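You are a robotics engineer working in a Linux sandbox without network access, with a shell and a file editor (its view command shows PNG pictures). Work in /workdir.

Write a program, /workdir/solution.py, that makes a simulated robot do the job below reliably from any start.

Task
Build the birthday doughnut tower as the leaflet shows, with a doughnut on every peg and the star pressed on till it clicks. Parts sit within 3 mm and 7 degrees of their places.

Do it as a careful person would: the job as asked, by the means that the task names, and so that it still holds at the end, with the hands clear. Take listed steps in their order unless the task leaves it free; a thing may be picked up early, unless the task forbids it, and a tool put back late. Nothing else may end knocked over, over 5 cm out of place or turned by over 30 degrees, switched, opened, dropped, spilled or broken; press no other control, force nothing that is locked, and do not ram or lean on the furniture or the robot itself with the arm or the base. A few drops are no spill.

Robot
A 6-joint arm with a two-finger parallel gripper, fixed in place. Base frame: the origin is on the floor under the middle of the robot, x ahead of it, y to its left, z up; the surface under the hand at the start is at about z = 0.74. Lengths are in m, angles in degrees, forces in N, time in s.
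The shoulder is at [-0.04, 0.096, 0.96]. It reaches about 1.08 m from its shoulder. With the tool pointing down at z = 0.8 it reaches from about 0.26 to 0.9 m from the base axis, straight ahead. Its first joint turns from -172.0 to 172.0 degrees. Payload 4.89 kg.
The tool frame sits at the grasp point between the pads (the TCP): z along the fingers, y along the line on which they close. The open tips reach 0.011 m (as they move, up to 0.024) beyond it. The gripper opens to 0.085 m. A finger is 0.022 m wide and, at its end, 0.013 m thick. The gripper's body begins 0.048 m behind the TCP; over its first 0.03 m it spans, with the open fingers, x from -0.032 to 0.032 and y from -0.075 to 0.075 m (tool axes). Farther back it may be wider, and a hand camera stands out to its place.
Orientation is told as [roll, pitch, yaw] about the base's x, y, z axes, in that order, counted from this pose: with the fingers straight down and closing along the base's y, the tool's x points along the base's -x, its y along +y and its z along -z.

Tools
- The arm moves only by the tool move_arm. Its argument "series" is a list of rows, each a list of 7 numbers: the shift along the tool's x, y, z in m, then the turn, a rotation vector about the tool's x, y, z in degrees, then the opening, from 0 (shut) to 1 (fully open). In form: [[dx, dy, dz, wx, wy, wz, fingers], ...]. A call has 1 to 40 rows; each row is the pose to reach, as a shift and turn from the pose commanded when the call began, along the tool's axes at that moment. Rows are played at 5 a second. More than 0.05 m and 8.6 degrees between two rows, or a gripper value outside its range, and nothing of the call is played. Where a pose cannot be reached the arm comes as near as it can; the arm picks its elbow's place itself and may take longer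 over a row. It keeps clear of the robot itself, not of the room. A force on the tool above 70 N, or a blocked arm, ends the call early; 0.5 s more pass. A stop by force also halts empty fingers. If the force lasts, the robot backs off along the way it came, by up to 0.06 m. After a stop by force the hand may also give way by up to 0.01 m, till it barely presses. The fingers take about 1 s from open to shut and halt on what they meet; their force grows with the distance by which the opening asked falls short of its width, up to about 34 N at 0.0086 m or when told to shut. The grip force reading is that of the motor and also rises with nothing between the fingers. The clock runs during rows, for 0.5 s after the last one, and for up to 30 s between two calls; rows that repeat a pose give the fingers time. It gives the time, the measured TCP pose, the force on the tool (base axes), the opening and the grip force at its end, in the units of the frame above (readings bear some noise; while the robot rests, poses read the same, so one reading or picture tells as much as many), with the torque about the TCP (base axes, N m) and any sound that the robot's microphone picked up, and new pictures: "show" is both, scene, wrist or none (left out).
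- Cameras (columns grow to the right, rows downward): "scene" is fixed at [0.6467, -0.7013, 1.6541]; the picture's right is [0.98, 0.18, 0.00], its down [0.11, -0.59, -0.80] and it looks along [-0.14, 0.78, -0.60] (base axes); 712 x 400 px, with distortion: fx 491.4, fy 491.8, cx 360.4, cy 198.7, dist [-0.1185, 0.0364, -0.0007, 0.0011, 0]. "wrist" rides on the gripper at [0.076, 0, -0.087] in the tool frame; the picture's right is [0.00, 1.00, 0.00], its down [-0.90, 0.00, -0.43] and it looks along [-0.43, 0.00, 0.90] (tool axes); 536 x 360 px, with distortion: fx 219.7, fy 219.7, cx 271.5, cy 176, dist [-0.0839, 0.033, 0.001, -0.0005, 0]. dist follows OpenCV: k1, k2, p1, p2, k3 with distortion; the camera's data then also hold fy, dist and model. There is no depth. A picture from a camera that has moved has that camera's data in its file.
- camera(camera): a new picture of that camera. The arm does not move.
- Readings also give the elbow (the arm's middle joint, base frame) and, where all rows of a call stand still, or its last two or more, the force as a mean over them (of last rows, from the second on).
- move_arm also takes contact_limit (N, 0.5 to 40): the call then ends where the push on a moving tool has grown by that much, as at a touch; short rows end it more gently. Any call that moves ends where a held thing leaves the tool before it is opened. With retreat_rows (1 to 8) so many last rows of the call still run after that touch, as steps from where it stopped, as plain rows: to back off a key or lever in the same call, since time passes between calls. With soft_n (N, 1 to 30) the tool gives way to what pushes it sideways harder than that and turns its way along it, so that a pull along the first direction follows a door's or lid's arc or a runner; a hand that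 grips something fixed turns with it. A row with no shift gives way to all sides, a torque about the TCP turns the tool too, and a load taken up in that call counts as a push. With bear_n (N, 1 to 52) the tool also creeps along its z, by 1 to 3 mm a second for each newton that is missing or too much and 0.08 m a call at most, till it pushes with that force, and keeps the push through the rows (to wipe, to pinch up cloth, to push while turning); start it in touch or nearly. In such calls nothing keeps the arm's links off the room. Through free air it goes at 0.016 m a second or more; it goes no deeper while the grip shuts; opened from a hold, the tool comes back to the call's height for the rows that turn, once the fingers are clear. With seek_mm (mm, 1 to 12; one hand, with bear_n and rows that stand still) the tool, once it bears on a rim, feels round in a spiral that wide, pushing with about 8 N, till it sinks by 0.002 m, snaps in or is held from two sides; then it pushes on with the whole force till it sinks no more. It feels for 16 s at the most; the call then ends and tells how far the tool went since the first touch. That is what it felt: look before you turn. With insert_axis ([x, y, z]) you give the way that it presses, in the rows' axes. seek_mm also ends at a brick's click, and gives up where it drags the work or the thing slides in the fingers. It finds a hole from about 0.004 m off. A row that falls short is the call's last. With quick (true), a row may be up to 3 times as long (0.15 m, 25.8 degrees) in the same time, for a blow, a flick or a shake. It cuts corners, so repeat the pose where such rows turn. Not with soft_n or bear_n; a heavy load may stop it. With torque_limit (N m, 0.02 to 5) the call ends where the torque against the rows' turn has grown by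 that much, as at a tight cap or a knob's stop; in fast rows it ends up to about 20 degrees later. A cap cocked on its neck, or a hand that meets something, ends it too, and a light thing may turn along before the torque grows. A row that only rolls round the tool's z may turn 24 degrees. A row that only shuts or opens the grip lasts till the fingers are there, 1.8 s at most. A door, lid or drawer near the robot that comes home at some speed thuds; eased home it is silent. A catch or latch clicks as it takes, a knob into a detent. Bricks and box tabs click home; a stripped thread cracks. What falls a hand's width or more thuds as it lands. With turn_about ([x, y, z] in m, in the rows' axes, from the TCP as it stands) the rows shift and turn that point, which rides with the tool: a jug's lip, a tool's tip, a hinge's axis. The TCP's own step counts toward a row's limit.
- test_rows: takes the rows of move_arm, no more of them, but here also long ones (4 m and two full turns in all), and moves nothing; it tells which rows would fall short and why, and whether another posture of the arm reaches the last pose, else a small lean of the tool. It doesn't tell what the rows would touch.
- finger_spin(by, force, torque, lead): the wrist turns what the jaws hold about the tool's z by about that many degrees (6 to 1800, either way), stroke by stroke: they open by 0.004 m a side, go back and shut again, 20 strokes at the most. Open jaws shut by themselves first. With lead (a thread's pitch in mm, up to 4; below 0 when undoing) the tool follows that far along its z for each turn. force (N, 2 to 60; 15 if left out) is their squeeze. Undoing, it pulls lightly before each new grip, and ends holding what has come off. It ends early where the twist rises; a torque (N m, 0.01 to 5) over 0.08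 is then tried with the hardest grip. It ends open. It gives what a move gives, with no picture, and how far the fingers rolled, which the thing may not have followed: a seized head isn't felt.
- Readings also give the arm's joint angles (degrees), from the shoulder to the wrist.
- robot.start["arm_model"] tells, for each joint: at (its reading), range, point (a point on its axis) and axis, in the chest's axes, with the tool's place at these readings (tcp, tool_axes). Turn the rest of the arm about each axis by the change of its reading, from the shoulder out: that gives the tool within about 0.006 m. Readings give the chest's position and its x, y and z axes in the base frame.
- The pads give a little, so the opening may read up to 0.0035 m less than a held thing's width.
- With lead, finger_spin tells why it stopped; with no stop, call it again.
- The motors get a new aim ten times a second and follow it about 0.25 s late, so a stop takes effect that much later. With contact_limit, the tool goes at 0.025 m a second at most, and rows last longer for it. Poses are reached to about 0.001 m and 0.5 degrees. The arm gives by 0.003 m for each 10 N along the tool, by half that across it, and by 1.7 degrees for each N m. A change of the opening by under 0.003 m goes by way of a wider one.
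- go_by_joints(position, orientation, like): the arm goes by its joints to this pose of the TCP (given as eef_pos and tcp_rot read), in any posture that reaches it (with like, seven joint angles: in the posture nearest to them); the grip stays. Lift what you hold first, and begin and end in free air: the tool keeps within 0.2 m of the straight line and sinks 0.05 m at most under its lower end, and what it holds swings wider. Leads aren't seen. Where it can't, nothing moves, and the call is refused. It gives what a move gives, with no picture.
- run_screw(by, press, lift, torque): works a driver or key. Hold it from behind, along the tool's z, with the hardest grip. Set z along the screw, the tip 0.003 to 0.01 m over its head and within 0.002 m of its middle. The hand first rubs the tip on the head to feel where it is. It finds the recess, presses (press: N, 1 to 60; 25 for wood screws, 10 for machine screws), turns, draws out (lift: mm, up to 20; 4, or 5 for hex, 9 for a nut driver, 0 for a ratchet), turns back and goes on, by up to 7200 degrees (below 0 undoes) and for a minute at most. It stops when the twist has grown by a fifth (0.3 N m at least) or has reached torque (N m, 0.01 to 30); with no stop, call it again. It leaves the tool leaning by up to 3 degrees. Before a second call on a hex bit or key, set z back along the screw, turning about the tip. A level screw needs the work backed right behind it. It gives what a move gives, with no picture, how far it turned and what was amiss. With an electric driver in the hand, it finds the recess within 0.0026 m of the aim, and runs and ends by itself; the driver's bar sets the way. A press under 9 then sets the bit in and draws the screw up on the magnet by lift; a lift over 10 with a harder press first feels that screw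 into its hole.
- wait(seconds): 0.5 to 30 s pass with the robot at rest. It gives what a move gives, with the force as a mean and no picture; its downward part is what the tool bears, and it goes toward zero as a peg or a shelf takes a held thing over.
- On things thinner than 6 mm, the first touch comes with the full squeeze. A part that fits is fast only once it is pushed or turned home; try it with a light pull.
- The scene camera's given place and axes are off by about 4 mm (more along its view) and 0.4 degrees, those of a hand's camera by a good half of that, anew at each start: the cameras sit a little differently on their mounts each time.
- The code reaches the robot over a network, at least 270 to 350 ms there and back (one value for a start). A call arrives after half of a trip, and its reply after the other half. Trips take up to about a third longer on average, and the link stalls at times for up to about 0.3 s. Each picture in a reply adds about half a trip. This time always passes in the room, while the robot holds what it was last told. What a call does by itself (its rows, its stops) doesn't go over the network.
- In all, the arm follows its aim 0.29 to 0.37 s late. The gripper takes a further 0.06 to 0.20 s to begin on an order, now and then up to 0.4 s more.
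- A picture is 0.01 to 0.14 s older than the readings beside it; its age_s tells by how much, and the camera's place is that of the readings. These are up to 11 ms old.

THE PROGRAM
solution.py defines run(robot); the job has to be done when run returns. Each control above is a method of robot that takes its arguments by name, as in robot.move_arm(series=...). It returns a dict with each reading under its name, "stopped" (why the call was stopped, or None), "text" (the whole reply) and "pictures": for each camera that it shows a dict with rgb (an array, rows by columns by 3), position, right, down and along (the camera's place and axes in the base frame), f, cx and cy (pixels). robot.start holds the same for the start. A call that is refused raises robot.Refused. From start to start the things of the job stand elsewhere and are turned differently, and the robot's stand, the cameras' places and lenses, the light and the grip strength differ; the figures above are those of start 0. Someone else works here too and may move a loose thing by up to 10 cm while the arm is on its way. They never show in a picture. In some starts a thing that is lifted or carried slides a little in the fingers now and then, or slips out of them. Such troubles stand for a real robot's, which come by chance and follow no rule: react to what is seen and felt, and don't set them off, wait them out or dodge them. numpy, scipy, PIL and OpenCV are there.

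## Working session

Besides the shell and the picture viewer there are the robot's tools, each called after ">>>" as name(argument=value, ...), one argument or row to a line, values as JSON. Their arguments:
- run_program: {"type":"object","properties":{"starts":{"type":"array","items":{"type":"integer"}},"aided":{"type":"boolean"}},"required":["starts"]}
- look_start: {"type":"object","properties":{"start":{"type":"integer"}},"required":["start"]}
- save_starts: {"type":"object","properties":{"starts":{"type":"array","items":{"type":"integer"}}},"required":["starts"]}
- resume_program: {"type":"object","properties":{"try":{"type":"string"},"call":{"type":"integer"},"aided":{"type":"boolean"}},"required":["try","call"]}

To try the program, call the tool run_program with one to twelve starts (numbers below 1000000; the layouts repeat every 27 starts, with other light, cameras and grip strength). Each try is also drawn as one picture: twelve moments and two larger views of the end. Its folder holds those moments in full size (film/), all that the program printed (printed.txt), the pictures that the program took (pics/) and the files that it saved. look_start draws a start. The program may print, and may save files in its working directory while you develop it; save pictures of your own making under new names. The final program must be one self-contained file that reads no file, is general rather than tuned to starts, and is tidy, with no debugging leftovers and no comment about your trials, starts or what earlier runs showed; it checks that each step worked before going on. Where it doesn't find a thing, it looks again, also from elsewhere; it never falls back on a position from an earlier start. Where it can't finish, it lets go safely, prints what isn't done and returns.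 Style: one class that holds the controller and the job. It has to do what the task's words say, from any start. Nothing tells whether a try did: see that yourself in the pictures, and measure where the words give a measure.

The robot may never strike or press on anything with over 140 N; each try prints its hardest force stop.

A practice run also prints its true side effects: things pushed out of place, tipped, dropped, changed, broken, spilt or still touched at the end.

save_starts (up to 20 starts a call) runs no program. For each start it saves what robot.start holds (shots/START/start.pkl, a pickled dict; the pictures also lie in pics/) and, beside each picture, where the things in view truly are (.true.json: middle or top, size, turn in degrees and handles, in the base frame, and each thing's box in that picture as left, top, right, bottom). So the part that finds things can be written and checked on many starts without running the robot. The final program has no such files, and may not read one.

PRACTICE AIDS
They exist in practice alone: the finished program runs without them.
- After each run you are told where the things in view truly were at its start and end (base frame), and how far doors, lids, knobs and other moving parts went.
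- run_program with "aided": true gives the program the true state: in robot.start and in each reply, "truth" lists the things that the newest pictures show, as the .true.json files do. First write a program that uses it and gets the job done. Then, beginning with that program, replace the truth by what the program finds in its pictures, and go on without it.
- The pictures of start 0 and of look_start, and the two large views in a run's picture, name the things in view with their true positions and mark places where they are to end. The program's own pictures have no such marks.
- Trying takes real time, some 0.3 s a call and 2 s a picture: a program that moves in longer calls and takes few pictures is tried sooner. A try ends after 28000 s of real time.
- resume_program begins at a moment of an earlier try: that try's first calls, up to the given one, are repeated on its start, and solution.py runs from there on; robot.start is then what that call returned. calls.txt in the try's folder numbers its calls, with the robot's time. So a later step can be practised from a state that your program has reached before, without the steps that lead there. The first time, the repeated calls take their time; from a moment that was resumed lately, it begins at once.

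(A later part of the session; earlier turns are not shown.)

View /workdir/v/a.png

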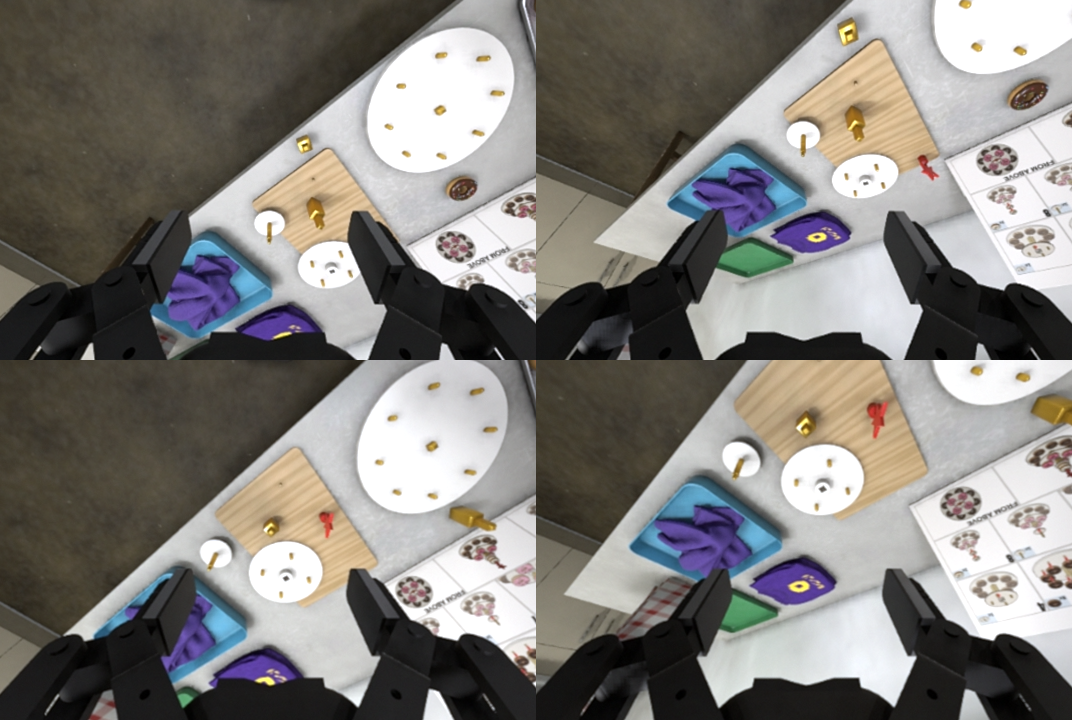

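```bash
cd /workdir && ls && cat mk.sh && wc -l src/*.py dev_tail.py && cat src/a_geometry.py src/b_hand.py
```

```text
__pycache__
dev_tail.py
e0.npy
e1.py
e2.py
e3.py
e4.py
e5.py
e6.py
e7.py
exp2_head.py
exp_head.py
exp_tail.py
geo.py
lib.py
m0.npy
meas.py
mk.sh
pics
runs
shots
solution.py
src
start0
sub.py
t1.py
t10.py
t11.py
t12.py
t13.py
t14.py
t15.py
t16.py
t17.py
t18.py
t19.py
t2.py
t20.py
t21.py
t22.py
t23.py
t24.py
t25.py
t26.py
t27.py
t28.py
t29.py
t3.py
t30.py
t31.py
t4.py
t5.py
t6.py
t7.py
t8.py
t9.py
v
#!/bin/bash
cd /workdir
cat src/[a-f]_*.py > solution.py
[ "$1" != final ] && cat dev_tail.py >> solution.py
python -m py_compile solution.py && wc -l solution.py
  196 src/a_geometry.py
  106 src/b_hand.py
  276 src/c_vision.py
  234 src/d_scene.py
  136 src/e_plan.py
  629 src/f_job.py
   82 dev_tail.py
 1659 total
"""Builds the birthday doughnut tower with one arm and the camera on its wrist.

Things are unions of convex solids. Their poses come from fitting the solids' outlines to the
pictures, and the same solids serve to plan grasps and paths. Poses are 4 x 4 matrices in the
base frame; a part's own frame has its origin under its foot and its z up along its axis.
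"""
from contextlib import suppress
from functools import lru_cache
from itertools import chain, combinations, product, repeat
from types import SimpleNamespace as Record

import cv2
import numpy as np
from scipy import ndimage
from scipy.spatial import ConvexHull
from scipy.spatial.transform import Rotation

MM = 0.001
TABLE_Z = 0.74
FULL_OPENING = 0.085
UP = np.array([0.0, 0.0, 1.0])
FINGERS_DOWN = np.diag([-1.0, 1.0, -1.0, 1.0])


# ---------------------------------------------------------------- geometry

def wrap(angle, period=360.0):
    return (angle + period / 2) % period - period / 2


def shift(*offset):
    pose = np.eye(4)
    pose[:3, 3] = np.ravel(offset)
    return pose


def turn(*rotvec):
    """The pose of a rotation vector in degrees."""
    pose = np.eye(4)
    pose[:3, :3] = cv2.Rodrigues(np.radians(np.ravel(rotvec).astype(float)))[0]
    return pose


def rotvec_of(pose):
    return Rotation.from_matrix(pose[:3, :3]).as_rotvec(degrees=True)


def apply(pose, points):
    """Moves points (n, 3) by one pose, or by each of a stack of poses."""
    return points @ np.swapaxes(pose[..., :3, :3], -1, -2) + pose[..., None, :3, 3]


def distance_between(pose, other):
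    return np.linalg.norm((pose - other)[:3, 3])


def heading(angle):
    return np.array([np.cos(np.radians(angle)), np.sin(np.radians(angle)), 0.0])


def swing_and_twist(pose):
    """Splits a rotation into a turn about z (twist) and then a lean of z (swing, a rotation vector)."""
    axis = np.cross(UP, pose[:3, 2])
    swing = axis / max(np.linalg.norm(axis), 1e-12) * tilt_of(pose)
    flat = turn(-swing) @ pose
    return swing, np.degrees(np.arctan2(flat[1, 0], flat[0, 0]))


def tilt_of(pose):
    return np.degrees(np.arccos(np.clip(pose[2, 2], -1, 1)))


def yaw_of(pose):
    return swing_and_twist(pose)[1]


def upright(pose):
    return shift(pose[:3, 3]) @ turn(0, 0, yaw_of(pose))


def aim(yaw, tilt=0.0):
    """A tool that points down, its tips swung by tilt towards yaw; the camera rides behind."""
    return turn(0, 0, yaw) @ turn(0, -tilt, 0) @ FINGERS_DOWN


def ramp(value, low, high):
    return np.clip((value - low) / (high - low), 0, 1)


# ---------------------------------------------------------------- solids and parts

def posed(piece, pose):
    points, normals = apply(pose, piece.points), piece.planes[:, :3] @ pose[:3, :3].T
    return Record(points=points, paint=piece.paint, low=points.min(0), high=points.max(0),
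                  planes=np.column_stack([normals, piece.planes[:, 3] - normals @ pose[:3, 3]]))


def solid(points, paint=None, hull=None):
    """A convex solid: its corners for drawing, and the planes of a plain hull for distances."""
    points = np.asarray(points, float)
    planes = ConvexHull(points if hull is None else hull).equations
    return posed(Record(points=points, paint=paint, planes=np.unique(planes.round(6), axis=0)), np.eye(4))


def lathe(paint, sides, profile, at=(0, 0, 0)):
    """A round or square solid from (radius or half width, height) pairs in mm."""
    def rings(count, pairs):
        scale = 2 ** 0.5 if count == 4 else 1
        return np.array([heading(45 + 360 * k / count) * radius * scale + UP * z + at
                         for radius, z in pairs for k in range(count)]) * MM

    widest = max(radius for radius, _ in profile)
    hull = rings(min(sides, 24), [(widest, profile[0][1]), (widest, profile[-1][1])])
    return solid(rings(sides, profile), paint, hull)


def block(xs, ys, zs):
    return np.array(list(product(xs, ys, zs)), float)


def pillar(body, spigot):
    return [lathe('gold', 4, [(11.4, 0), (11.4, body)]),
            lathe('gold', 4, [(5.8, body), (5.8, spigot - 4), (3.4, spigot)])]


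def pegs(places, deck):
    return [lathe('gold', 12, [(4, deck), (4, deck + 15.5), (2, deck + 20)], at) for at in places]


def star_ray(angle):
    corners = [heading(90 + angle + side) * radius for side, radius in ((0, 25.5), (-36, 10.7), (36, 10.7), (0, 0))]
    return solid([[x * MM, y * MM, (46 + z) * MM] for x, z, _ in corners for y in (-2.8, 2.8)], 'red')


BASE_PEGS = [90 * heading(22.5 + 45 * k) for k in range(8)]
MIDDLE_PEGS = [53 * heading(45 + 90 * k) for k in range(4)]
DOUGHNUTS = ('chocolate', 'pink', 'white')
DOUGH = lathe('dough', 36, [(17.5, 0), (24.3, 2.5), (27.3, 7), (27.5, 12), (27.2, 15)])
SOLIDS = {
    'base': [lathe('plate', 96, [(123.2, 0), (123.2, 16)]), lathe('gold', 4, [(5.8, 16), (5.8, 26), (3.2, 30)]),
             *pegs(BASE_PEGS, 16)],
    'long pillar': pillar(52, 87),
    'middle plate': [lathe('plate', 64, [(82.6, 0), (82.6, 6)]), lathe('plate', 24, [(15, 6), (15, 22)]),
                     *pegs(MIDDLE_PEGS, 6)],
    'short pillar': pillar(30, 43),
    'top plate': [lathe('plate', 24, [(15, 0), (15, 14)]), lathe('plate', 48, [(33.7, 14), (33.7, 18)]),
                  lathe('gold', 16, [(5, 18), (5, 68)]), lathe('gold', 12, [(3, 68), (3, 77), (2.2, 79)])],
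    'star': [lathe('red', 20, [(8.8, 0), (8.8, 18), (2.8, 23)]), lathe('red', 12, [(2.8, 23), (2.8, 40)]),
             *[star_ray(72 * k) for k in range(5)]],
    **{kind: [DOUGH, lathe(kind, 36, [(27.2, 15), (26.9, 17), (25, 20), (18.8, 22.3)])] for kind in DOUGHNUTS},
}
# The height (mm) of each part's middle, as its colour shows it.
MIDDLE = {'base': 16, 'long pillar': 33, 'middle plate': 6, 'short pillar': 17, 'top plate': 44, 'star': 36,
          **dict.fromkeys(DOUGHNUTS, 11.5)}
# The turn about its axis (degrees) after which a part fits the same way again; round parts have small steps.
SYMMETRY = {'base': 90, 'long pillar': 90, 'middle plate': 90, 'short pillar': 90, 'top plate': 15, 'star': 180,
            **dict.fromkeys(DOUGHNUTS, 10)}


def make_thing(kind, pose):
    return Record(kind=kind, pose=pose, solids=SOLIDS[kind], score=0.0, sure=False, doubted=False, place=None)


def moved(thing, pose):
    return Record(**{**vars(thing), 'pose': pose})


def middle_of(thing):
    return thing.pose[:3, 3] + thing.pose[:3, 2] * MIDDLE[thing.kind] * MM


def corners_of(thing):
    return apply(thing.pose, np.vstack([piece.points for piece in thing.solids]))


def solids_of(things):
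    return [posed(piece, thing.pose) for thing in things for piece in thing.solids]


def gaps(balls, solids, within=0.05):
    """The least gap between each set of balls (sets, n, 4) and each solid, as (sets, solids); at most within."""
    least, flat = np.full((len(balls), len(solids) + 1), within), balls.reshape(-1, 4)
    low, high = (np.ascontiguousarray(flat[:, :3].T + side * (flat[:, 3] + within)) for side in (-1, 1))
    lowest, highest = low.min(1), high.max(1)
    for column, piece in enumerate(solids):
        if (lowest < piece.high).all() and (piece.low < highest).all():
            near = np.flatnonzero(low[2] < piece.high[2])
            for axis in range(3):
                near = near[(low[axis, near] < piece.high[axis]) & (piece.low[axis] < high[axis, near])]
            depth = (piece.planes[:, :3] @ flat[near, :3].T + piece.planes[:, 3:]).max(0)
            np.minimum.at(least[:, column], near // balls.shape[1], depth - flat[near, 3])
    return least


def gap_at(point, solids):
    return gaps(np.r_[point, 0][None, None], solids).min()


# ---------------------------------------------------------------- the hand (tool frame)

CAMERA_AT = np.array([76, 0, -87]) * MM
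CAMERA_LEAN = 25.5
STAND_OFF = 0.085


def tip_depth(opening):
    """How far the finger tips reach beyond the TCP; the fingers swing on 57.5 mm links."""
    return -0.033 + np.sqrt(0.0575 ** 2 - (opening / 2 - 0.0057) ** 2)


@lru_cache(maxsize=None)
def finger_corners(opening_mm):
    """The corners of both fingers, their links and the palm, as convex solids."""
    half, tip = opening_mm / 2, tip_depth(opening_mm * MM) / MM
    finger = np.vstack([block((-11, 11), (half, half + 13), (tip,)), block((-11, 11), (half, half + 18), (tip - 40,))])
    links = np.vstack([block((-14, 14), (half - 1, half + 34), (tip - 39,)), block((-20, 20), (7, 75), (-85,)),
                       block((-20, 20), (half - 1, half + 34), (tip - 56,))])
    palm = block((-32, 32), (0, 40), (-61, -85))
    return [corners * [MM, side * MM, MM] for corners in (finger, links, palm) for side in (-1, 1)]


@lru_cache(maxsize=None)
def hand_balls(opening_mm):
    """Balls (x, y, z, radius) that cover the hand, its camera and the last joint."""
    half, tip = opening_mm / 2, tip_depth(opening_mm * MM) / MM
    balls = [(x, side * (half + y), tip - z, 0) for side in (-1, 1) for z in (0, 6, 12, 20, 28, 36)
             for x in (-11, -5.5, 0, 5.5, 11) for y in (0, 6.5, 13 + z / 8) if z == 0 or abs(x) == 11 or y > 10]
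    for side, share in product((-1, 1), (0, 0.33, 0.67, 1)):
        z = (tip - 48) * (1 - share) - 88 * share
        inner, outer = (half + 7) * (1 - share) + 14 * share, (half + 24) * (1 - share) + 62 * share
        balls += [(x, side * y, z, 10) for x in (-10, 0, 10) for y in (inner, (inner + outer) / 2, outer)]
    balls += [(x, y, -73, 12) for x in (-20, 0, 20) for y in (-24, -8, 8, 24)]
    balls += [(0, 0, z, 43) for z in range(-108, -290, -30)]
    balls += [(76, -12, -89, 27), (76, 12, -89, 27), (55, 0, -115, 27), (-42, 0, -120, 22)]
    return np.array(balls) * MM


def part_balls(thing):
    """Points that cover a carried part, in its own frame."""
    points = np.vstack([piece.points * [share, share, 1] for piece in thing.solids for share in (1, 0.7, 0.35)])
    points = points[np.unique(np.rint(points / 0.012), axis=0, return_index=True)[1]]
    return np.c_[points, np.full(len(points), 2 * MM)]


def carried(poses, balls):
    return np.concatenate([apply(poses, balls[:, :3]), np.broadcast_to(balls[:, 3:], (len(poses), len(balls), 1))], -1)


def gap_between(thing, solids):
    return gaps(carried(thing.pose[None], part_balls(thing)), solids).min()


def glide(start, end, step=0.015, angle=5.0, rough_twist=0.0, bulge=np.zeros(3), straighten=0.0):
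    """Tool poses from start (left out) to end. The way may bulge, and the tool may stand straighter halfway.

    Of the two ways round, the tool turns the one nearer to rough_twist.
    """
    (swing0, twist0), (swing1, twist1) = (swing_and_twist(pose @ FINGERS_DOWN) for pose in (start, end))
    lean0, lean1 = turn(0, 0, -twist0)[:3, :3] @ swing0, turn(0, 0, -twist1)[:3, :3] @ swing1
    twist, way = rough_twist + wrap(twist1 - twist0 - rough_twist), end[:3, 3] - start[:3, 3]
    turning = abs(twist) + np.linalg.norm(lean1 - lean0) + np.pi * straighten * max(map(np.linalg.norm, (lean0, lean1)))
    count = int(max((np.linalg.norm(way) + np.pi * np.linalg.norm(bulge)) / step, turning / angle)) + 1
    poses = []
    for share in np.arange(1, count + 1) / count:
        hump = np.sin(np.pi * share)
        poses.append(shift(start[:3, 3] + way * share + bulge * hump) @ turn(0, 0, twist0 + twist * share)
                     @ turn((lean0 + (lean1 - lean0) * share) * (1 - straighten * hump)) @ FINGERS_DOWN)
    return np.array(poses)


# ---------------------------------------------------------------- grasps
# Where the pads may hold each part: (width, height on its axis, turn of the jaws about it, bite of the tips, cost).

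HOLDS = {
    'long pillar': [(24, 38, 0, 14, 0), (24, 38, 0, 7, 0.4), (24, 38, 0, 1, 0.9), (12, 70, 0, 12, 0.6), (24, 18, 0, 7, 0.8)],
    'short pillar': [(24, 19, 0, 10, 0), (24, 20, 0, 6, 0.4), (24, 18, 0, 1, 0.9), (12, 37, 0, 5, 1.2)],
    'middle plate': [(30, 15.5, spin, bite, cost) for spin in (0, 30, 60) for bite, cost in ((6, 0), (4, 0.6))],
    'top plate': [(10, 48, 0, 14, 0), (10, 40, 0, 7, 0.5), (10, 56, 0, 7, 0.7)],
    'star': [(6, 46, 0, 12, 0), (6, 46, 0, 6, 0.5),
             *[(17.6, height, spin, bite, cost) for spin in (90, 75, 105)
               for height, bite, cost in ((11, 4.5, 1), (10, 2.5, 1.3), (8, 0.5, 1.7))]],
    **dict.fromkeys(DOUGHNUTS, [(55, 11.5, 0, 7, 0), (55, 11.5, 0, 4.5, 0.5)]),
}


@lru_cache(maxsize=None)
def grasps(kind):
    """The tool's poses in the part's frame, cheapest first. The tool leans about the line on which the jaws close."""
    found, corners = [], np.vstack([piece.points for piece in SOLIDS[kind]])
    for width, height, spin, bite, cost in HOLDS[kind]:
        fingers = [solid(points) for points in finger_corners(round(width + 3))]
        for lean, aside in product(np.arange(-180, 180, 7.5), (0, -5, 5)):
            pose = shift(0, 0, height * MM) @ aim(spin, lean) @ shift(aside * MM, 0, bite * MM - tip_depth(width * MM))
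            free = gaps(carried(np.linalg.inv(pose)[None], np.pad(corners, ((0, 0), (0, 1)))), fingers).min() > 1 * MM
            if free and abs(lean) <= (180 if kind in DOUGHNUTS else 90) and (lean or not aside):
                found.append(Record(pose=pose, width=width * MM, cost=cost + abs(lean) / 30 + abs(aside) / 12))
    return sorted(found, key=lambda grasp: grasp.cost)


@lru_cache(maxsize=None)
def spins(kind):
    return np.array([turn(0, 0, angle) for angle in range(0, 360, SYMMETRY[kind])])
```

```bash
cd /workdir && cat src/c_vision.py src/d_scene.py
```

```text
# ---------------------------------------------------------------- pictures
# A view holds an undistorted, white-balanced picture, the camera's pose and lens, and a mask of the hand.

# For each paint, a mix of red, green and blue that is higher inside the outline than outside.
EDGE_MIX = {'gold': (0.55, 0, -1), 'plate': (0, 0, 1), 'red': (0.5, -1, 0), 'dough': (0.8, 0, -1),
            'chocolate': (0.3, -0.8, -0.3), 'pink': (0.6, -1, 0.3), 'white': (-0.3, 0.3, 0.6)}
# A pale part in shadow is darker than its ground; such an edge counts for this much.
SHADED = 0.5


def make_view(shot, gain, mount, tool, opening):
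    lens = np.array([[shot['f'], 0, shot['cx']], [0, shot.get('fy', shot['f']), shot['cy']], [0, 0, 1]])
    ideal = np.array([[shot['f'], 0, shot['cx']], [0, shot['f'], shot['cy']], [0, 0, 1]])
    source = cv2.initUndistortRectifyMap(lens, np.array(shot.get('dist', [0.0] * 5)), None, ideal,
                                         shot['rgb'].shape[1::-1], cv2.CV_32FC2)[0]
    rgb = cv2.remap(shot['rgb'].astype(np.float32), source, None, cv2.INTER_CUBIC).clip(0, 255) * gain
    axes = Rotation.from_matrix(np.transpose([shot['right'], shot['down'], shot['along']]))
    given = shift(shot['position']) @ turn(axes.as_rotvec(degrees=True))
    view = Record(rgb=rgb, given=given, pose=given @ mount, focal=shot['f'], centre=ideal[:2, 2], tool=tool,
                  clear=np.pad(np.ones(np.subtract(rgb.shape[:2], 10), np.float32), 5), tints={}, layers={})
    mask_out(view, [apply(tool, corners) for corners in finger_corners(round(opening / MM))])
    return view


def mask_out(view, point_sets):
    for points in point_sets:
        corners = silhouette(view, points).corners.round().astype(np.int32)
        cv2.fillConvexPoly(view.clear, corners, 0)
        cv2.polylines(view.clear, [corners], True, 0, 4)


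def white_balance(views):
    """The gains that make the table's grey neutral, at a fixed brightness."""
    pixels = np.vstack([view.rgb[:200:4, ::4].reshape(-1, 3) for view in views])
    low, high = np.percentile(pixels.mean(1), (40, 90))
    pixels = pixels[(pixels.mean(1) > low) & (pixels.mean(1) < high)]
    return np.float32(170 / np.median(pixels.mean(1)) / np.median(pixels / pixels.mean(1, keepdims=True), axis=0))


def project(view, points):
    local = (points - view.pose[:3, 3]) @ view.pose[:3, :3]
    return local[..., :2] / np.maximum(local[..., 2:], 1e-3) * view.focal + view.centre


def sample(image, pixels, outside=0.0):
    """The image's values at pixels (rows, columns, 2)."""
    return cv2.remap(image, pixels.astype(np.float32), None, cv2.INTER_LINEAR, borderValue=outside)


def tint(view, paint):
    """How much each pixel looks like a paint, from 0 to 1."""
    if paint not in view.tints:
        red, green, blue = cv2.split(view.rgb)
        warm, yellow = (red - green) / (red + green + 12), (green - blue) / (green + blue + 12)
        view.tints[paint] = {
            'gold': lambda: ramp(yellow - 0.6 * warm, 0.17, 0.31) * ramp(warm, -0.02, 0.04),
            'red': lambda: ramp(warm, 0.3, 0.48) * ramp(yellow, -0.12, -0.06) * ramp(red, 30, 55),
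            'pink': lambda: ramp(warm, 0.08, 0.2) * ramp(-yellow, 0, 0.06) * ramp(red / (blue + 1), 1.0, 1.2),
            'chocolate': lambda: ramp(warm, 0.03, 0.12) * ramp(-green, -85, -60) * ramp(yellow, -0.04, 0.02),
            'dough': lambda: ramp(warm, 0.07, 0.12) * ramp(yellow, 0.12, 0.22) * ramp(green / (red + 1), 0.55, 0.63),
            'white': lambda: ramp(green, 40, 80) * ramp(-abs(warm), -0.1, -0.06) * ramp(-abs(yellow), -0.2, -0.12),
            'plate': lambda: ramp(green, 30, 60) * ramp(-abs(warm), -0.1, -0.06) * ramp(-abs(yellow), -0.15, -0.09),
        }[paint]().astype(np.float32)
    return view.tints[paint]


def layers(view, paint):
    """Two channels: the paint's edge mix, and how well a pixel suits the inside of its outline."""
    if paint not in view.layers:
        view.layers[paint] = cv2.merge([view.rgb @ np.float32(EDGE_MIX[paint]), tint(view, paint)])
    return view.layers[paint]


def silhouette(view, points):
    """The order of the points on their outline in the picture, its corners and outward normals."""
    pixels = project(view, points)
    order = cv2.convexHull(pixels.astype(np.float32), returnPoints=False).ravel()
    corners = pixels[order]
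    sides = np.roll(corners, -1, 0) - corners
    lengths = np.maximum(np.hypot(*sides.T), 1e-9)
    return Record(order=order, corners=corners, lengths=lengths, normals=sides[:, ::-1] * [1, -1] / lengths[:, None],
                  low=corners.min(0) - 2, high=corners.max(0) + 2, height=points[:, 2].mean())


def silhouettes(view, things):
    shapes = []
    for thing in things:
        if (middle_of(thing) - view.pose[:3, 3]) @ view.pose[:3, 2] > 0.03:
            for piece in thing.solids:
                shapes.append(silhouette(view, apply(thing.pose, piece.points)))
                shapes[-1].paint = piece.paint
    return shapes


def outline(view, thing, blockers=(), spacing=2.5):
    """Points on the thing's visible outline, by paint: {paint: (points, normals in the picture)}."""
    shapes, found = silhouettes(view, [thing]), {}
    for piece, shape in zip(thing.solids, shapes):
        ends = np.r_[0, np.cumsum(shape.lengths)]
        steps = np.arange(0.5, ends[-1] + 0.5, max(spacing, ends[-1] * spacing / 400)).clip(max=ends[-1] - 1e-9)
        side = np.searchsorted(ends, steps, 'right') - 1
        share = ((steps - ends[side]) / shape.lengths[side])[:, None]
        first, second = piece.points[shape.order[side]], piece.points[np.roll(shape.order, -1)[side]]
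        points = apply(thing.pose, first + (second - first) * share)
        pixels = project(view, points)
        seen = sample(view.clear, pixels[None])[0] > 0.99
        for other in (*shapes, *blockers):
            hides = other.paint == shape.paint or other.height > shape.height - 4 * MM
            if other is not shape and hides and (other.low < shape.high).all() and (shape.low < other.high).all():
                seen &= (pixels @ other.normals.T - (other.corners * other.normals).sum(1)).max(1) > 1.5
        if seen.any():
            found.setdefault(piece.paint, []).append((points[seen], shape.normals[side][seen]))
    return {paint: tuple(map(np.vstack, zip(*parts))) for paint, parts in found.items()}


def find_edges(view, paint, pixels, normals, reach):
    """Where the paint's edge lies along each normal (pixels), and how clear it is (0 to 1)."""
    steps = np.arange(-reach - 2.5, reach + 2.51, 0.25)
    strips = sample(layers(view, paint), pixels[:, None] + normals[:, None] * steps[:, None])
    steps, drop = steps[10:-10], (strips[:, 7:-13, 0] - strips[:, 13:-7, 0])
    suits = np.maximum(strips[:, :-20, 1], strips[:, 4:-16, 1])
    if paint in ('plate', 'white'):
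        drop = np.maximum(drop, -SHADED * drop)
    else:
        suits *= 1 - 0.7 * np.minimum(strips[:, 20:, 1], strips[:, 18:-2, 1])
    peaks = np.zeros_like(drop)
    peaks[:, 1:-1] = drop[:, 1:-1] * ((drop[:, 1:-1] >= drop[:, 2:]) & (drop[:, 1:-1] >= drop[:, :-2]))
    best = (np.sqrt(np.maximum(peaks, 0)) * (0.3 + suits) / (1 + 0.5 * (steps / reach) ** 2)).argmax(1)
    rows = np.arange(len(best))
    crest = np.maximum(drop - 0.7 * drop[rows, best, None], 0) * (abs(steps - steps[best, None]) < 1.1) + 1e-9
    return crest @ steps / crest.sum(1), ramp(peaks[rows, best], 2, 8) * (0.3 + 0.7 * suits[rows, best])


def edge_equations(view, thing, blockers, reach):
    """For each point of the outline: its miss, its weight, and how motions of thing and camera change the miss."""
    equations = [np.empty((0, 14))]
    for paint, (points, normals) in outline(view, thing, blockers).items():
        miss, weight = find_edges(view, paint, project(view, points), normals, reach)
        local = (points - view.pose[:3, 3]) @ view.pose[:3, :3]
        slope = np.c_[normals, -(normals * local[:, :2]).sum(1) / local[:, 2]] * view.focal / local[:, 2:]
        push = slope @ view.pose[:3, :3].T
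        equations.append(np.c_[miss, weight, push * MM, np.radians(np.cross(points - middle_of(thing), push)),
                               -slope * MM, -np.radians(np.cross(local, slope))])
    return np.vstack(equations)


def solve_edges(equations, columns, leeway, so_far, reach):
    """The step (mm, degrees) that best meets the edges, held back by each freedom's leeway."""
    miss, step = equations[:, 0], np.zeros(len(leeway))
    spring = 1 / np.square(leeway)
    for width in (reach, reach / 2, reach / 3, reach / 4):
        weight = equations[:, 1] / (1 + ((miss - columns @ step) / width) ** 2) ** 2
        step = np.linalg.solve(columns.T * weight @ columns + np.diag(spring), columns.T * weight @ miss - spring * so_far)
    return step


def nudged(thing, step, axes=np.eye(3)):
    centre = middle_of(thing)
    return moved(thing, shift(centre + axes @ step[:3] * MM) @ turn(axes @ step[3:6]) @ shift(-centre) @ thing.pose)


def fit(thing, views, leeway, others=(), axes=np.eye(3), reaches=(5, 3, 2, 2)):
    """A copy of the thing, drawn onto the edges in the views. Leeway is in mm and degrees, along and about the axes.

    Its score is the share of the visible outline that the pictures bear out.
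    """
    blockers, total = [silhouettes(view, others) for view in views], np.zeros(6)
    for reach in reaches:
        equations = np.vstack([np.empty((0, 14)),
                               *[edge_equations(view, thing, hiding, reach) for view, hiding in zip(views, blockers)]])
        columns = np.c_[equations[:, 2:5] @ axes, equations[:, 5:8] @ axes]
        step = solve_edges(equations, columns, np.maximum(leeway, 1e-3), total, reach)
        thing, total = nudged(thing, step, axes), total + step
    tolerance = np.maximum(np.linalg.norm(equations[:, 2:5], axis=1), 0.9)
    support = equations[:, 1] * ramp(-abs(equations[:, 0] - columns @ step) / tolerance, -1.6, -0.8)
    thing.score = support.sum() / max(len(support), 15)
    return thing


def best_offset(thing, offsets, views):
    """Among shifts of the thing, the one whose outline best parts its paint from the ground."""
    total, count = np.zeros(len(offsets)), 1
    for view in views:
        gap = max(1.4, 2.5 * MM * view.focal / np.linalg.norm(middle_of(thing) - view.pose[:3, 3]))
        for paint, (points, normals) in outline(view, thing, spacing=2 * gap).items():
            pixels = project(view, points + offsets[:, None])
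            inner, outer = (sample(layers(view, paint), pixels + side * gap * normals) for side in (-1, 1))
            total += (np.clip((inner[..., 0] - outer[..., 0]) / 25, -1, 1) * inner[..., 1]).sum(1)
            count += len(points)
    thing = moved(thing, shift(offsets[total.argmax()]) @ thing.pose)
    thing.score = total.max() / max(count, 12)
    return thing


@lru_cache(maxsize=None)
def resting_turns(kind, tumbled):
    """The ways in which a part stands; if tumbled, also those in which it leans or lies."""
    spins = {'base': range(0, 90, 9), 'middle plate': range(0, 90, 10), 'star': range(0, 180, 15),
             'long pillar': range(0, 90, 15), 'short pillar': range(0, 90, 15)}.get(kind, (0,))
    turns = [turn(0, 0, spin) for spin in spins]
    leans = {'long pillar': (90,), 'short pillar': (70, 90, 110), 'top plate': (20, 116), 'star': (100,),
             **dict.fromkeys(DOUGHNUTS, (25, 50, 80))}.get(kind, ())
    if tumbled:
        turns += [turn(0, 0, yaw) @ turn(lean, 0, 0) for lean in leans for yaw in range(0, 360, 15 if lean > 60 else 30)]
    return turns


def icing_match(doughnut, views):
    """How well the faces in view show the doughnut's icing on its top and bare dough underneath."""
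    total, weights = 0.0, 1e-6
    for view in views:
        sight = view.pose[:3, 3] - middle_of(doughnut)
        facing = sight @ doughnut.pose[:3, 2] / np.linalg.norm(sight)
        ring = np.array([heading(a) * radius + UP * (21 if facing > 0 else 1)
                         for a in range(0, 360, 30) for radius in (13, 16, 19, 22)]) * MM
        pixels = project(view, apply(doughnut.pose, ring))[None]
        weight = sample(view.clear, pixels) * facing ** 2
        total += (sample(tint(view, doughnut.kind if facing > 0 else 'dough'), pixels) * weight).sum()
        weights += weight.sum()
    return total / weights


def settle(thing, views, others=(), leeway=5):
    """The thing fitted with all freedoms; it stays level unless the views speak against that."""
    best = fit(thing, views, np.multiply((1, 1, 1, 2, 2, 2), leeway), others)
    if tilt_of(best.pose) < 20:
        level = fit(moved(best, upright(best.pose)), views, np.multiply((1, 1, 1, 0, 0, 2), leeway), others)
        if tilt_of(best.pose) < 3 or level.score > best.score - 0.04:
            best = level
    if thing.kind in DOUGHNUTS:
        best.score *= ramp(icing_match(best, views), 0.08, 0.35)
    best.score *= ramp(corners_of(best)[:, 2].min() - TABLE_Z, -0.012, -0.004)
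    return best


def search(kind, seed, views, others=(), tumbled=True):
    """The best pose of a part whose middle is near the seed."""
    across = np.arange(-15, 16, 3) * MM
    offsets, trials = block(across, across, np.arange(-8, 9, 4) * MM), []
    for rotation in resting_turns(kind, tumbled):
        thing = make_thing(kind, shift(seed) @ rotation @ shift(0, 0, -MIDDLE[kind] * MM))
        thing.pose[2, 3] += max(0, TABLE_Z + 8 * MM - corners_of(thing)[:, 2].min())
        trials.append(best_offset(thing, offsets, views))
    trials.sort(key=lambda trial: -trial.score)
    best = max((fit(trial, views, (5, 5, 5, 10, 10, 10), others) for trial in trials[:5]), key=lambda one: one.score)
    if kind in DOUGHNUTS and tumbled:
        flipped = moved(best, best.pose @ shift(0, 0, 23 * MM) @ turn(180, 0, 0))
        if icing_match(flipped, views) > icing_match(best, views) + 0.2:
            best = flipped
    return settle(best, views, others)


def find_in_hand(held, view):
    """The held part as the view shows it. It stays midway between the pads, and can only sink or pivot there."""
    jaws = view.tool[:3, 1]
    level = np.cross(UP, jaws) / np.linalg.norm(np.cross(UP, jaws))
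    axes = np.c_[level, jaws, np.cross(level, jaws)]
    leeway = (0.15, 1, 2, 0.2, 0.5, 3 if held.kind == 'middle plate' else 0.2)
    trials = [fit(nudged(held, np.array([0, 0, sunk, 0, 0, 0]), axes), [view], leeway, axes=axes, reaches=(4, 3, 2))
              for sunk in (0, 3, 6, 9, 12)]
    seen = max(trials, key=lambda one: one.score - 20 * np.linalg.norm(middle_of(one) - middle_of(held)))
    return moved(seen, shift(jaws * (jaws @ (middle_of(held) - middle_of(seen)))) @ seen.pose)


def find_again(tower, views):
    """The best pose of a tower that was pushed along the table."""
    def spun(thing, angles, steps):
        offsets = block(steps * MM, steps * MM, (0,))
        trials = [best_offset(moved(thing, thing.pose @ turn(0, 0, angle)), offsets, views) for angle in angles]
        return sorted(trials, key=lambda trial: -trial.score)

    rough = spun(tower, range(-24, 25, 8), np.arange(-120, 121, 4))[0]
    trials = [fit(trial, views, (5, 5, 0, 0, 0, 3)) for trial in spun(rough, range(-90, 90, 3), np.arange(-6, 7, 3))[:6]]
    return max(trials, key=lambda one: one.score - abs(wrap(yaw_of(one.pose) - yaw_of(tower.pose))) / 3000)


def calibrate(base, views):
    """Fits the base's pose together with how the camera sits on its mount, and gives both."""
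    leeway = (50, 50, 1, 0.001, 0.001, 20, 8, 8, 8, 0.5, 0.5, 0.5)
    base = moved(base, shift(*base.pose[:2, 3], TABLE_Z) @ turn(0, 0, yaw_of(base.pose)))
    mount, total = np.eye(4), np.zeros(12)
    for reach in (8, 6, 4, 3, 2, 2):
        for view in views:
            view.pose = view.given @ mount
        equations = np.vstack([edge_equations(view, base, (), reach) for view in views])
        step = solve_edges(equations, equations[:, 2:], leeway, total, reach)
        base, mount, total = nudged(base, step), mount @ shift(step[6:9] * MM) @ turn(step[9:]), total + step
    return base, mount


# ---------------------------------------------------------------- maps of the table
# A chart is a square grid in the base frame's x and y; its columns run along x and its rows along y.

def make_chart(centre, reach, cell):
    return Record(centre=centre, reach=reach, origin=centre[:2] - reach, cell=cell, size=int(2 * reach / cell))


def read_chart(chart, image, points):
    cells = np.clip(np.rint((points[..., :2] - chart.origin) / chart.cell).astype(int), 0, chart.size - 1)
    return image[cells[..., 1], cells[..., 0]]


def blend(chart, z, views, image_of, steepness):
    """The views' images laid onto a level plane and averaged, in favour of those that look straight down."""
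    total, weights = 0, 1e-6
    axis = np.arange(chart.size, dtype=np.float32) * chart.cell
    for view in views:
        corner = np.r_[chart.origin, z] - view.pose[:3, 3]
        lens = [[view.focal, 0, view.centre[0]], [0, view.focal, view.centre[1]], [0, 0, 1]]
        mapping = lens @ view.pose[:3, :3].T @ np.c_[np.eye(3)[:, :2] * chart.cell, corner]
        image, clear = (cv2.warpPerspective(source, mapping, (chart.size, chart.size),
                                            flags=cv2.INTER_LINEAR | cv2.WARP_INVERSE_MAP)
                        for source in (image_of(view), view.clear))
        x, y, drop = axis + np.float32(corner[0]), axis[:, None] + np.float32(corner[1]), np.float32(corner[2])
        ahead = x * view.pose[0, 2] + y * view.pose[1, 2] + drop * view.pose[2, 2] > 0.03
        weight = (clear * ahead * (drop ** 2 / (x * x + y * y + drop ** 2)) ** (steepness / 2))[..., None]
        total, weights = total + image.reshape(*clear.shape, -1) * weight, weights + weight
    return np.squeeze(total / weights).astype(np.float32)


def ring_scores(chart, image, inner, outer):
    """How evenly a circle of the inner radius is brighter than one of the outer radius (mm)."""
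    def at(radius, angle):
        return np.roll(image, -np.rint(heading(angle)[1::-1] * radius * MM / chart.cell).astype(int), (0, 1))

    return np.mean([np.clip((at(inner, a) - at(outer, a)) / 25, -1, 1) for a in range(0, 360, 15)], 0)


# Marks that lead to parts. A pale ring: its radii (mm, inside and outside), its height, and the middle above it.
RINGS = {'base': ([(116, 130)], 16, 0), 'middle plate': ([(76, 89)], 6, 0), 'top plate': ([(27, 39)], 18, 26),
         'white': ([(17, 31), (17, 0)], 20, -8)}
MARKS = {'base': ['base'], 'middle plate': ['middle plate'], 'top plate': ['top plate', 'gold'], 'star': ['red'],
         'long pillar': ['gold'], 'short pillar': ['gold'], **{kind: [kind, 'dough'] for kind in DOUGHNUTS}}
LOOKALIKES = {'middle plate': ['plate'], 'top plate': ['gold', 'plate', 'white', 'dough'], 'star': ['red', 'pink'],
              'long pillar': ['gold', 'dough'], 'short pillar': ['gold', 'dough'],
              'chocolate': ['dough', *DOUGHNUTS], 'pink': ['dough', 'red', *DOUGHNUTS], 'white': ['dough', 'plate', *DOUGHNUTS]}


def seeds(mark, views, chart, highest):
    """The places where a mark suggests a part's middle, best first. Parts may rest up to highest above the table."""
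    if mark in RINGS:
        rings, height, rise = RINGS[mark]
        heights = TABLE_Z + height * MM + np.arange(0.003, highest + 0.004, 0.012)
        images = [blend(chart, z, views, lambda view: view.rgb[..., 2].copy(), 6) for z in heights]
        votes = np.array([np.min([ring_scores(chart, image, *ring) for ring in rings], 0) for image in images])
        heights, blur = heights + rise * MM, 3 * MM
    else:
        tall = mark in ('gold', 'red')
        heights = TABLE_Z + np.arange(0.012, highest + (0.055 if tall else 0.03), 0.008)
        votes = np.array([blend(chart, z, views, lambda view: tint(view, mark), 3) for z in heights])
        blur = (5 if tall else 14) * MM
    votes = ndimage.gaussian_filter(votes, (0.6, blur / chart.cell, blur / chart.cell), mode='nearest')
    best = votes.max(0)
    peaks = np.argwhere((best == ndimage.maximum_filter(best, int(0.024 / chart.cell))) & (best > 0.05))
    return [np.r_[chart.origin + chart.cell * np.array([column, row]), heights[votes[:, row, column].argmax()]]
            for row, column in sorted(map(tuple, peaks), key=lambda peak: -best[peak])[:40]]


def best_views(views, point, most=4):
    """The views that show the point largest."""
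    def size(view):
        offset = point - view.pose[:3, 3]
        around = project(view, point + 0.015 * np.array([heading(a) for a in (0, 90, 180, 270)]))
        seen = sample(view.clear, around[None]).mean() * (offset @ view.pose[:3, 2] > 0.03)
        return seen * -offset[2] / (offset @ offset)

    return [view for view in sorted(views, key=size, reverse=True)[:most] if size(view) > 0.5]


def find_base(views, chart):
    trials = [search('base', seed, best_views(views, seed), tumbled=False)
              for seed in seeds('base', views, make_chart(chart.centre, chart.reach, 3 * MM), 0)[:3]]
    return max((trial for trial in trials if trial.score > 0.3), key=lambda trial: trial.score, default=None)


def square_up(base, views, table):
    """The base turned so that its axes are those of its square stud, with x nearest to the table's length."""
    eighths = [fit(moved(base, base.pose @ turn(0, 0, angle)), views, (0, 0, 0, 0, 0, 0)) for angle in (0, 45)]
    yaw = yaw_of(max(eighths, key=lambda one: one.score).pose)
    return moved(base, shift(base.pose[:3, 3]) @ turn(0, 0, yaw_of(table) + 90 + wrap(yaw - yaw_of(table), 90)))


def straight_edges(chart, image):
    """Long straight edges in a map: (one end, other end, step in brightness across)."""
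    found = cv2.createLineSegmentDetector().detect(np.clip(image, 0, 255).astype(np.uint8))[0]
    edges = []
    for ends in [] if found is None else found.reshape(-1, 2, 2) * chart.cell + chart.origin:
        along = ends[1] - ends[0]
        if np.linalg.norm(along) > 0.06:
            line, across = np.linspace(*ends, 20), along[::-1] * [1, -1] / np.linalg.norm(along) * 0.015
            sides = [np.median(read_chart(chart, image, line + sign * across)) for sign in (1, -1)]
            edges.append((*ends, abs(sides[0] - sides[1]) * (min(sides) > 5)))
    return edges


LEAFLET_WIDTH, LEAFLET_LENGTH = 0.42, 0.3


def raised_points(views):
    """Marks that two views agree on, which lie well above the table."""
    sift, points = cv2.SIFT_create(contrastThreshold=0.015), []
    marks = [sift.detectAndCompute(np.clip(view.rgb.mean(2), 0, 255).astype(np.uint8), view.clear.astype(np.uint8))
             for view in views]
    for (one, (keys, looks)), (two, (other_keys, other_looks)) in combinations(zip(views, marks), 2):
        if min(len(keys), len(other_keys)) < 2:
            continue
        for match, second in cv2.BFMatcher().knnMatch(looks, other_looks, k=2):
            if match.distance < 0.8 * second.distance:
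                rays = np.array([view.pose[:3, :3] @ np.r_[(key.pt - view.centre) / view.focal, 1]
                                 for view, key in ((one, keys[match.queryIdx]), (two, other_keys[match.trainIdx]))])
                depths = np.linalg.lstsq(rays.T * [1, -1], two.pose[:3, 3] - one.pose[:3, 3], rcond=None)[0]
                ends = np.array([one.pose[:3, 3], two.pose[:3, 3]]) + rays * depths[:, None]
                baseline = np.linalg.norm(np.cross(two.pose[:3, 3] - one.pose[:3, 3], rays[0] / np.linalg.norm(rays[0])))
                if depths.min() > 0.1 and baseline > 0.08 and np.linalg.norm(ends[0] - ends[1]) < 3 * MM:
                    points.append(ends.mean(0))
    points = np.reshape(points, (-1, 3))
    return points[points[:, 2] > TABLE_Z + 0.02]


def find_leaflet(views):
    """The leaning leaflet and the foot that it stands on, as solids; none if it isn't seen."""
    points, best = raised_points(views), np.empty((0, 3))
    random = np.random.default_rng(0)
    for _ in range(600 if len(points) > 12 else 0):
        a, b, c = points[random.choice(len(points), 3, replace=False)]
        normal = np.cross(b - a, c - a)
        normal /= np.linalg.norm(normal) + 1e-12
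        near = points[abs((points - a) @ normal) < 5 * MM]
        if 0.25 < abs(normal[2]) < 0.75 and len(near) > len(best):
            best = near
    if len(best) < 12:
        return []
    for _ in range(3):
        normal = np.linalg.svd(best - best.mean(0), full_matrices=False)[2][2]
        normal *= np.sign(normal[2])
        across = np.cross(UP, normal) / np.linalg.norm(normal[:2])
        near = (abs((points - best.mean(0)) @ normal) < 5 * MM) & (abs((points - best.mean(0)) @ across) < 0.3)
        best = points[near]
    slope = np.cross(normal, across)
    foot = best.mean(0) - slope * (best[:, 2].mean() - TABLE_Z) / slope[2]
    sides = leaflet_sides(views, foot + across * np.percentile((best - foot) @ across, (1, 99)).mean(), across, slope)
    return [solid([side + along * way + depth * thickness for side in sides for along in (0, length) for depth in (0, 1)])
            for way, length, thickness in ((slope, LEAFLET_LENGTH + 0.012, -8 * MM * normal),
                                           (np.cross(UP, across), 0.2, 5 * MM * UP))]


def leaflet_sides(views, middle, across, slope):
    """The two ends of the leaflet's foot, a little apart from its edges, which are brighter than their ground."""
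    aside = np.arange(-0.03, 0.03, MM)
    lines = middle + aside[:, None, None] * across + np.linspace(0.02, LEAFLET_LENGTH - 0.02, 40)[:, None] * slope
    contrast = np.zeros(len(aside))
    for view, side in product(views, (-across, across)):
        inner, outer = (project(view, lines + side * (LEAFLET_WIDTH / 2 + step)) for step in (-2 * MM, 2 * MM))
        drop = sample(layers(view, 'plate'), inner)[..., 0] - sample(layers(view, 'plate'), outer)[..., 0]
        contrast += (drop.clip(-30, 30) * sample(view.clear, inner) * sample(view.clear, outer)).sum(1)
    return [middle + across * (aside[contrast.argmax()] + side * (LEAFLET_WIDTH / 2 + 2 * MM)) for side in (-1, 1)]


def find_table(edges, robot_at):
    """The table's frame, from its front edge against the dark floor: x runs inwards and y to the left."""
    one, two, _ = max(edges, key=lambda edge: np.linalg.norm(edge[1] - edge[0]) * edge[2])
    inward = (two - one)[::-1] * [1, -1]
    inward *= np.sign(inward @ (one - robot_at[:2]))
    return shift(*one, TABLE_Z) @ turn(0, 0, np.degrees(np.arctan2(inward[1], inward[0])))


def find_wall(chart, brightness, table, leftmost):
    """How far left (table frame) the hand may go: up to the dark seam at the wall's foot, or just past the things."""
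    across = leftmost + np.arange(0.015, 0.33, 0.002)
    lines = apply(table, block(np.linspace(0.04, 0.5, 40), across, (0,))).reshape(40, -1, 3)
    seen = read_chart(chart, brightness, lines)
    seam = np.median(np.minimum(seen[:, :-24], seen[:, 24:]) - seen[:, 12:-12], 0)
    return across[12 + seam.argmax()] if seam.max() > 4 else leftmost + 0.06


def walls(table, left):
    """The wall on the left, the one behind the table, and the room under the ceiling that a shelf may take."""
    return [solid(apply(table, block(*spans))) for spans in (((-0.3, 1), (left - 0.01, left + 0.3), (0, 1)),
                                                            ((0.68, 1), (-2, 2), (0, 1)), ((0.48, 1), (-2, 2), (0.61, 1)))]


def regions(chart, mask, least_area):
    """The convex outlines (base x and y) of a mask's large patches."""
    mask = cv2.morphologyEx(mask.astype(np.uint8), cv2.MORPH_OPEN, np.ones((7, 7)))
    return [cv2.convexHull(patch)[:, 0] * chart.cell + chart.origin
            for patch in cv2.findContours(mask, cv2.RETR_EXTERNAL, cv2.CHAIN_APPROX_SIMPLE)[0]
            if cv2.contourArea(patch) * chart.cell ** 2 > least_area]


def find_clutter(chart, picture):
    """Large blue, green and purple things, as solids of a hand's height."""
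    red, green, blue = cv2.split(picture)
    return [solid([(*corner, z) for corner in patch for z in (TABLE_Z, TABLE_Z + 0.1)])
            for patch in regions(chart, np.maximum(green, blue) > 1.25 * red + 10, 0.004)]


def find_relief(chart, picture, edges):
    """How high the low things rise over the table: the wooden board, and rims along straight edges."""
    def cells(points):
        return np.rint((np.array(points) - chart.origin) / chart.cell).astype(np.int32)

    relief = np.zeros(picture.shape[:2], np.float32)
    for edge in edges:
        cv2.polylines(relief, [cells(edge[:2])], False, 0.012, 3)
    red, green, blue = cv2.split(picture)
    for patch in regions(chart, (red > 1.3 * blue) & (green > 1.15 * blue) & (green > 90), 0.01):
        cv2.fillConvexPoly(relief, cells(patch), 0.009)
    return relief
```

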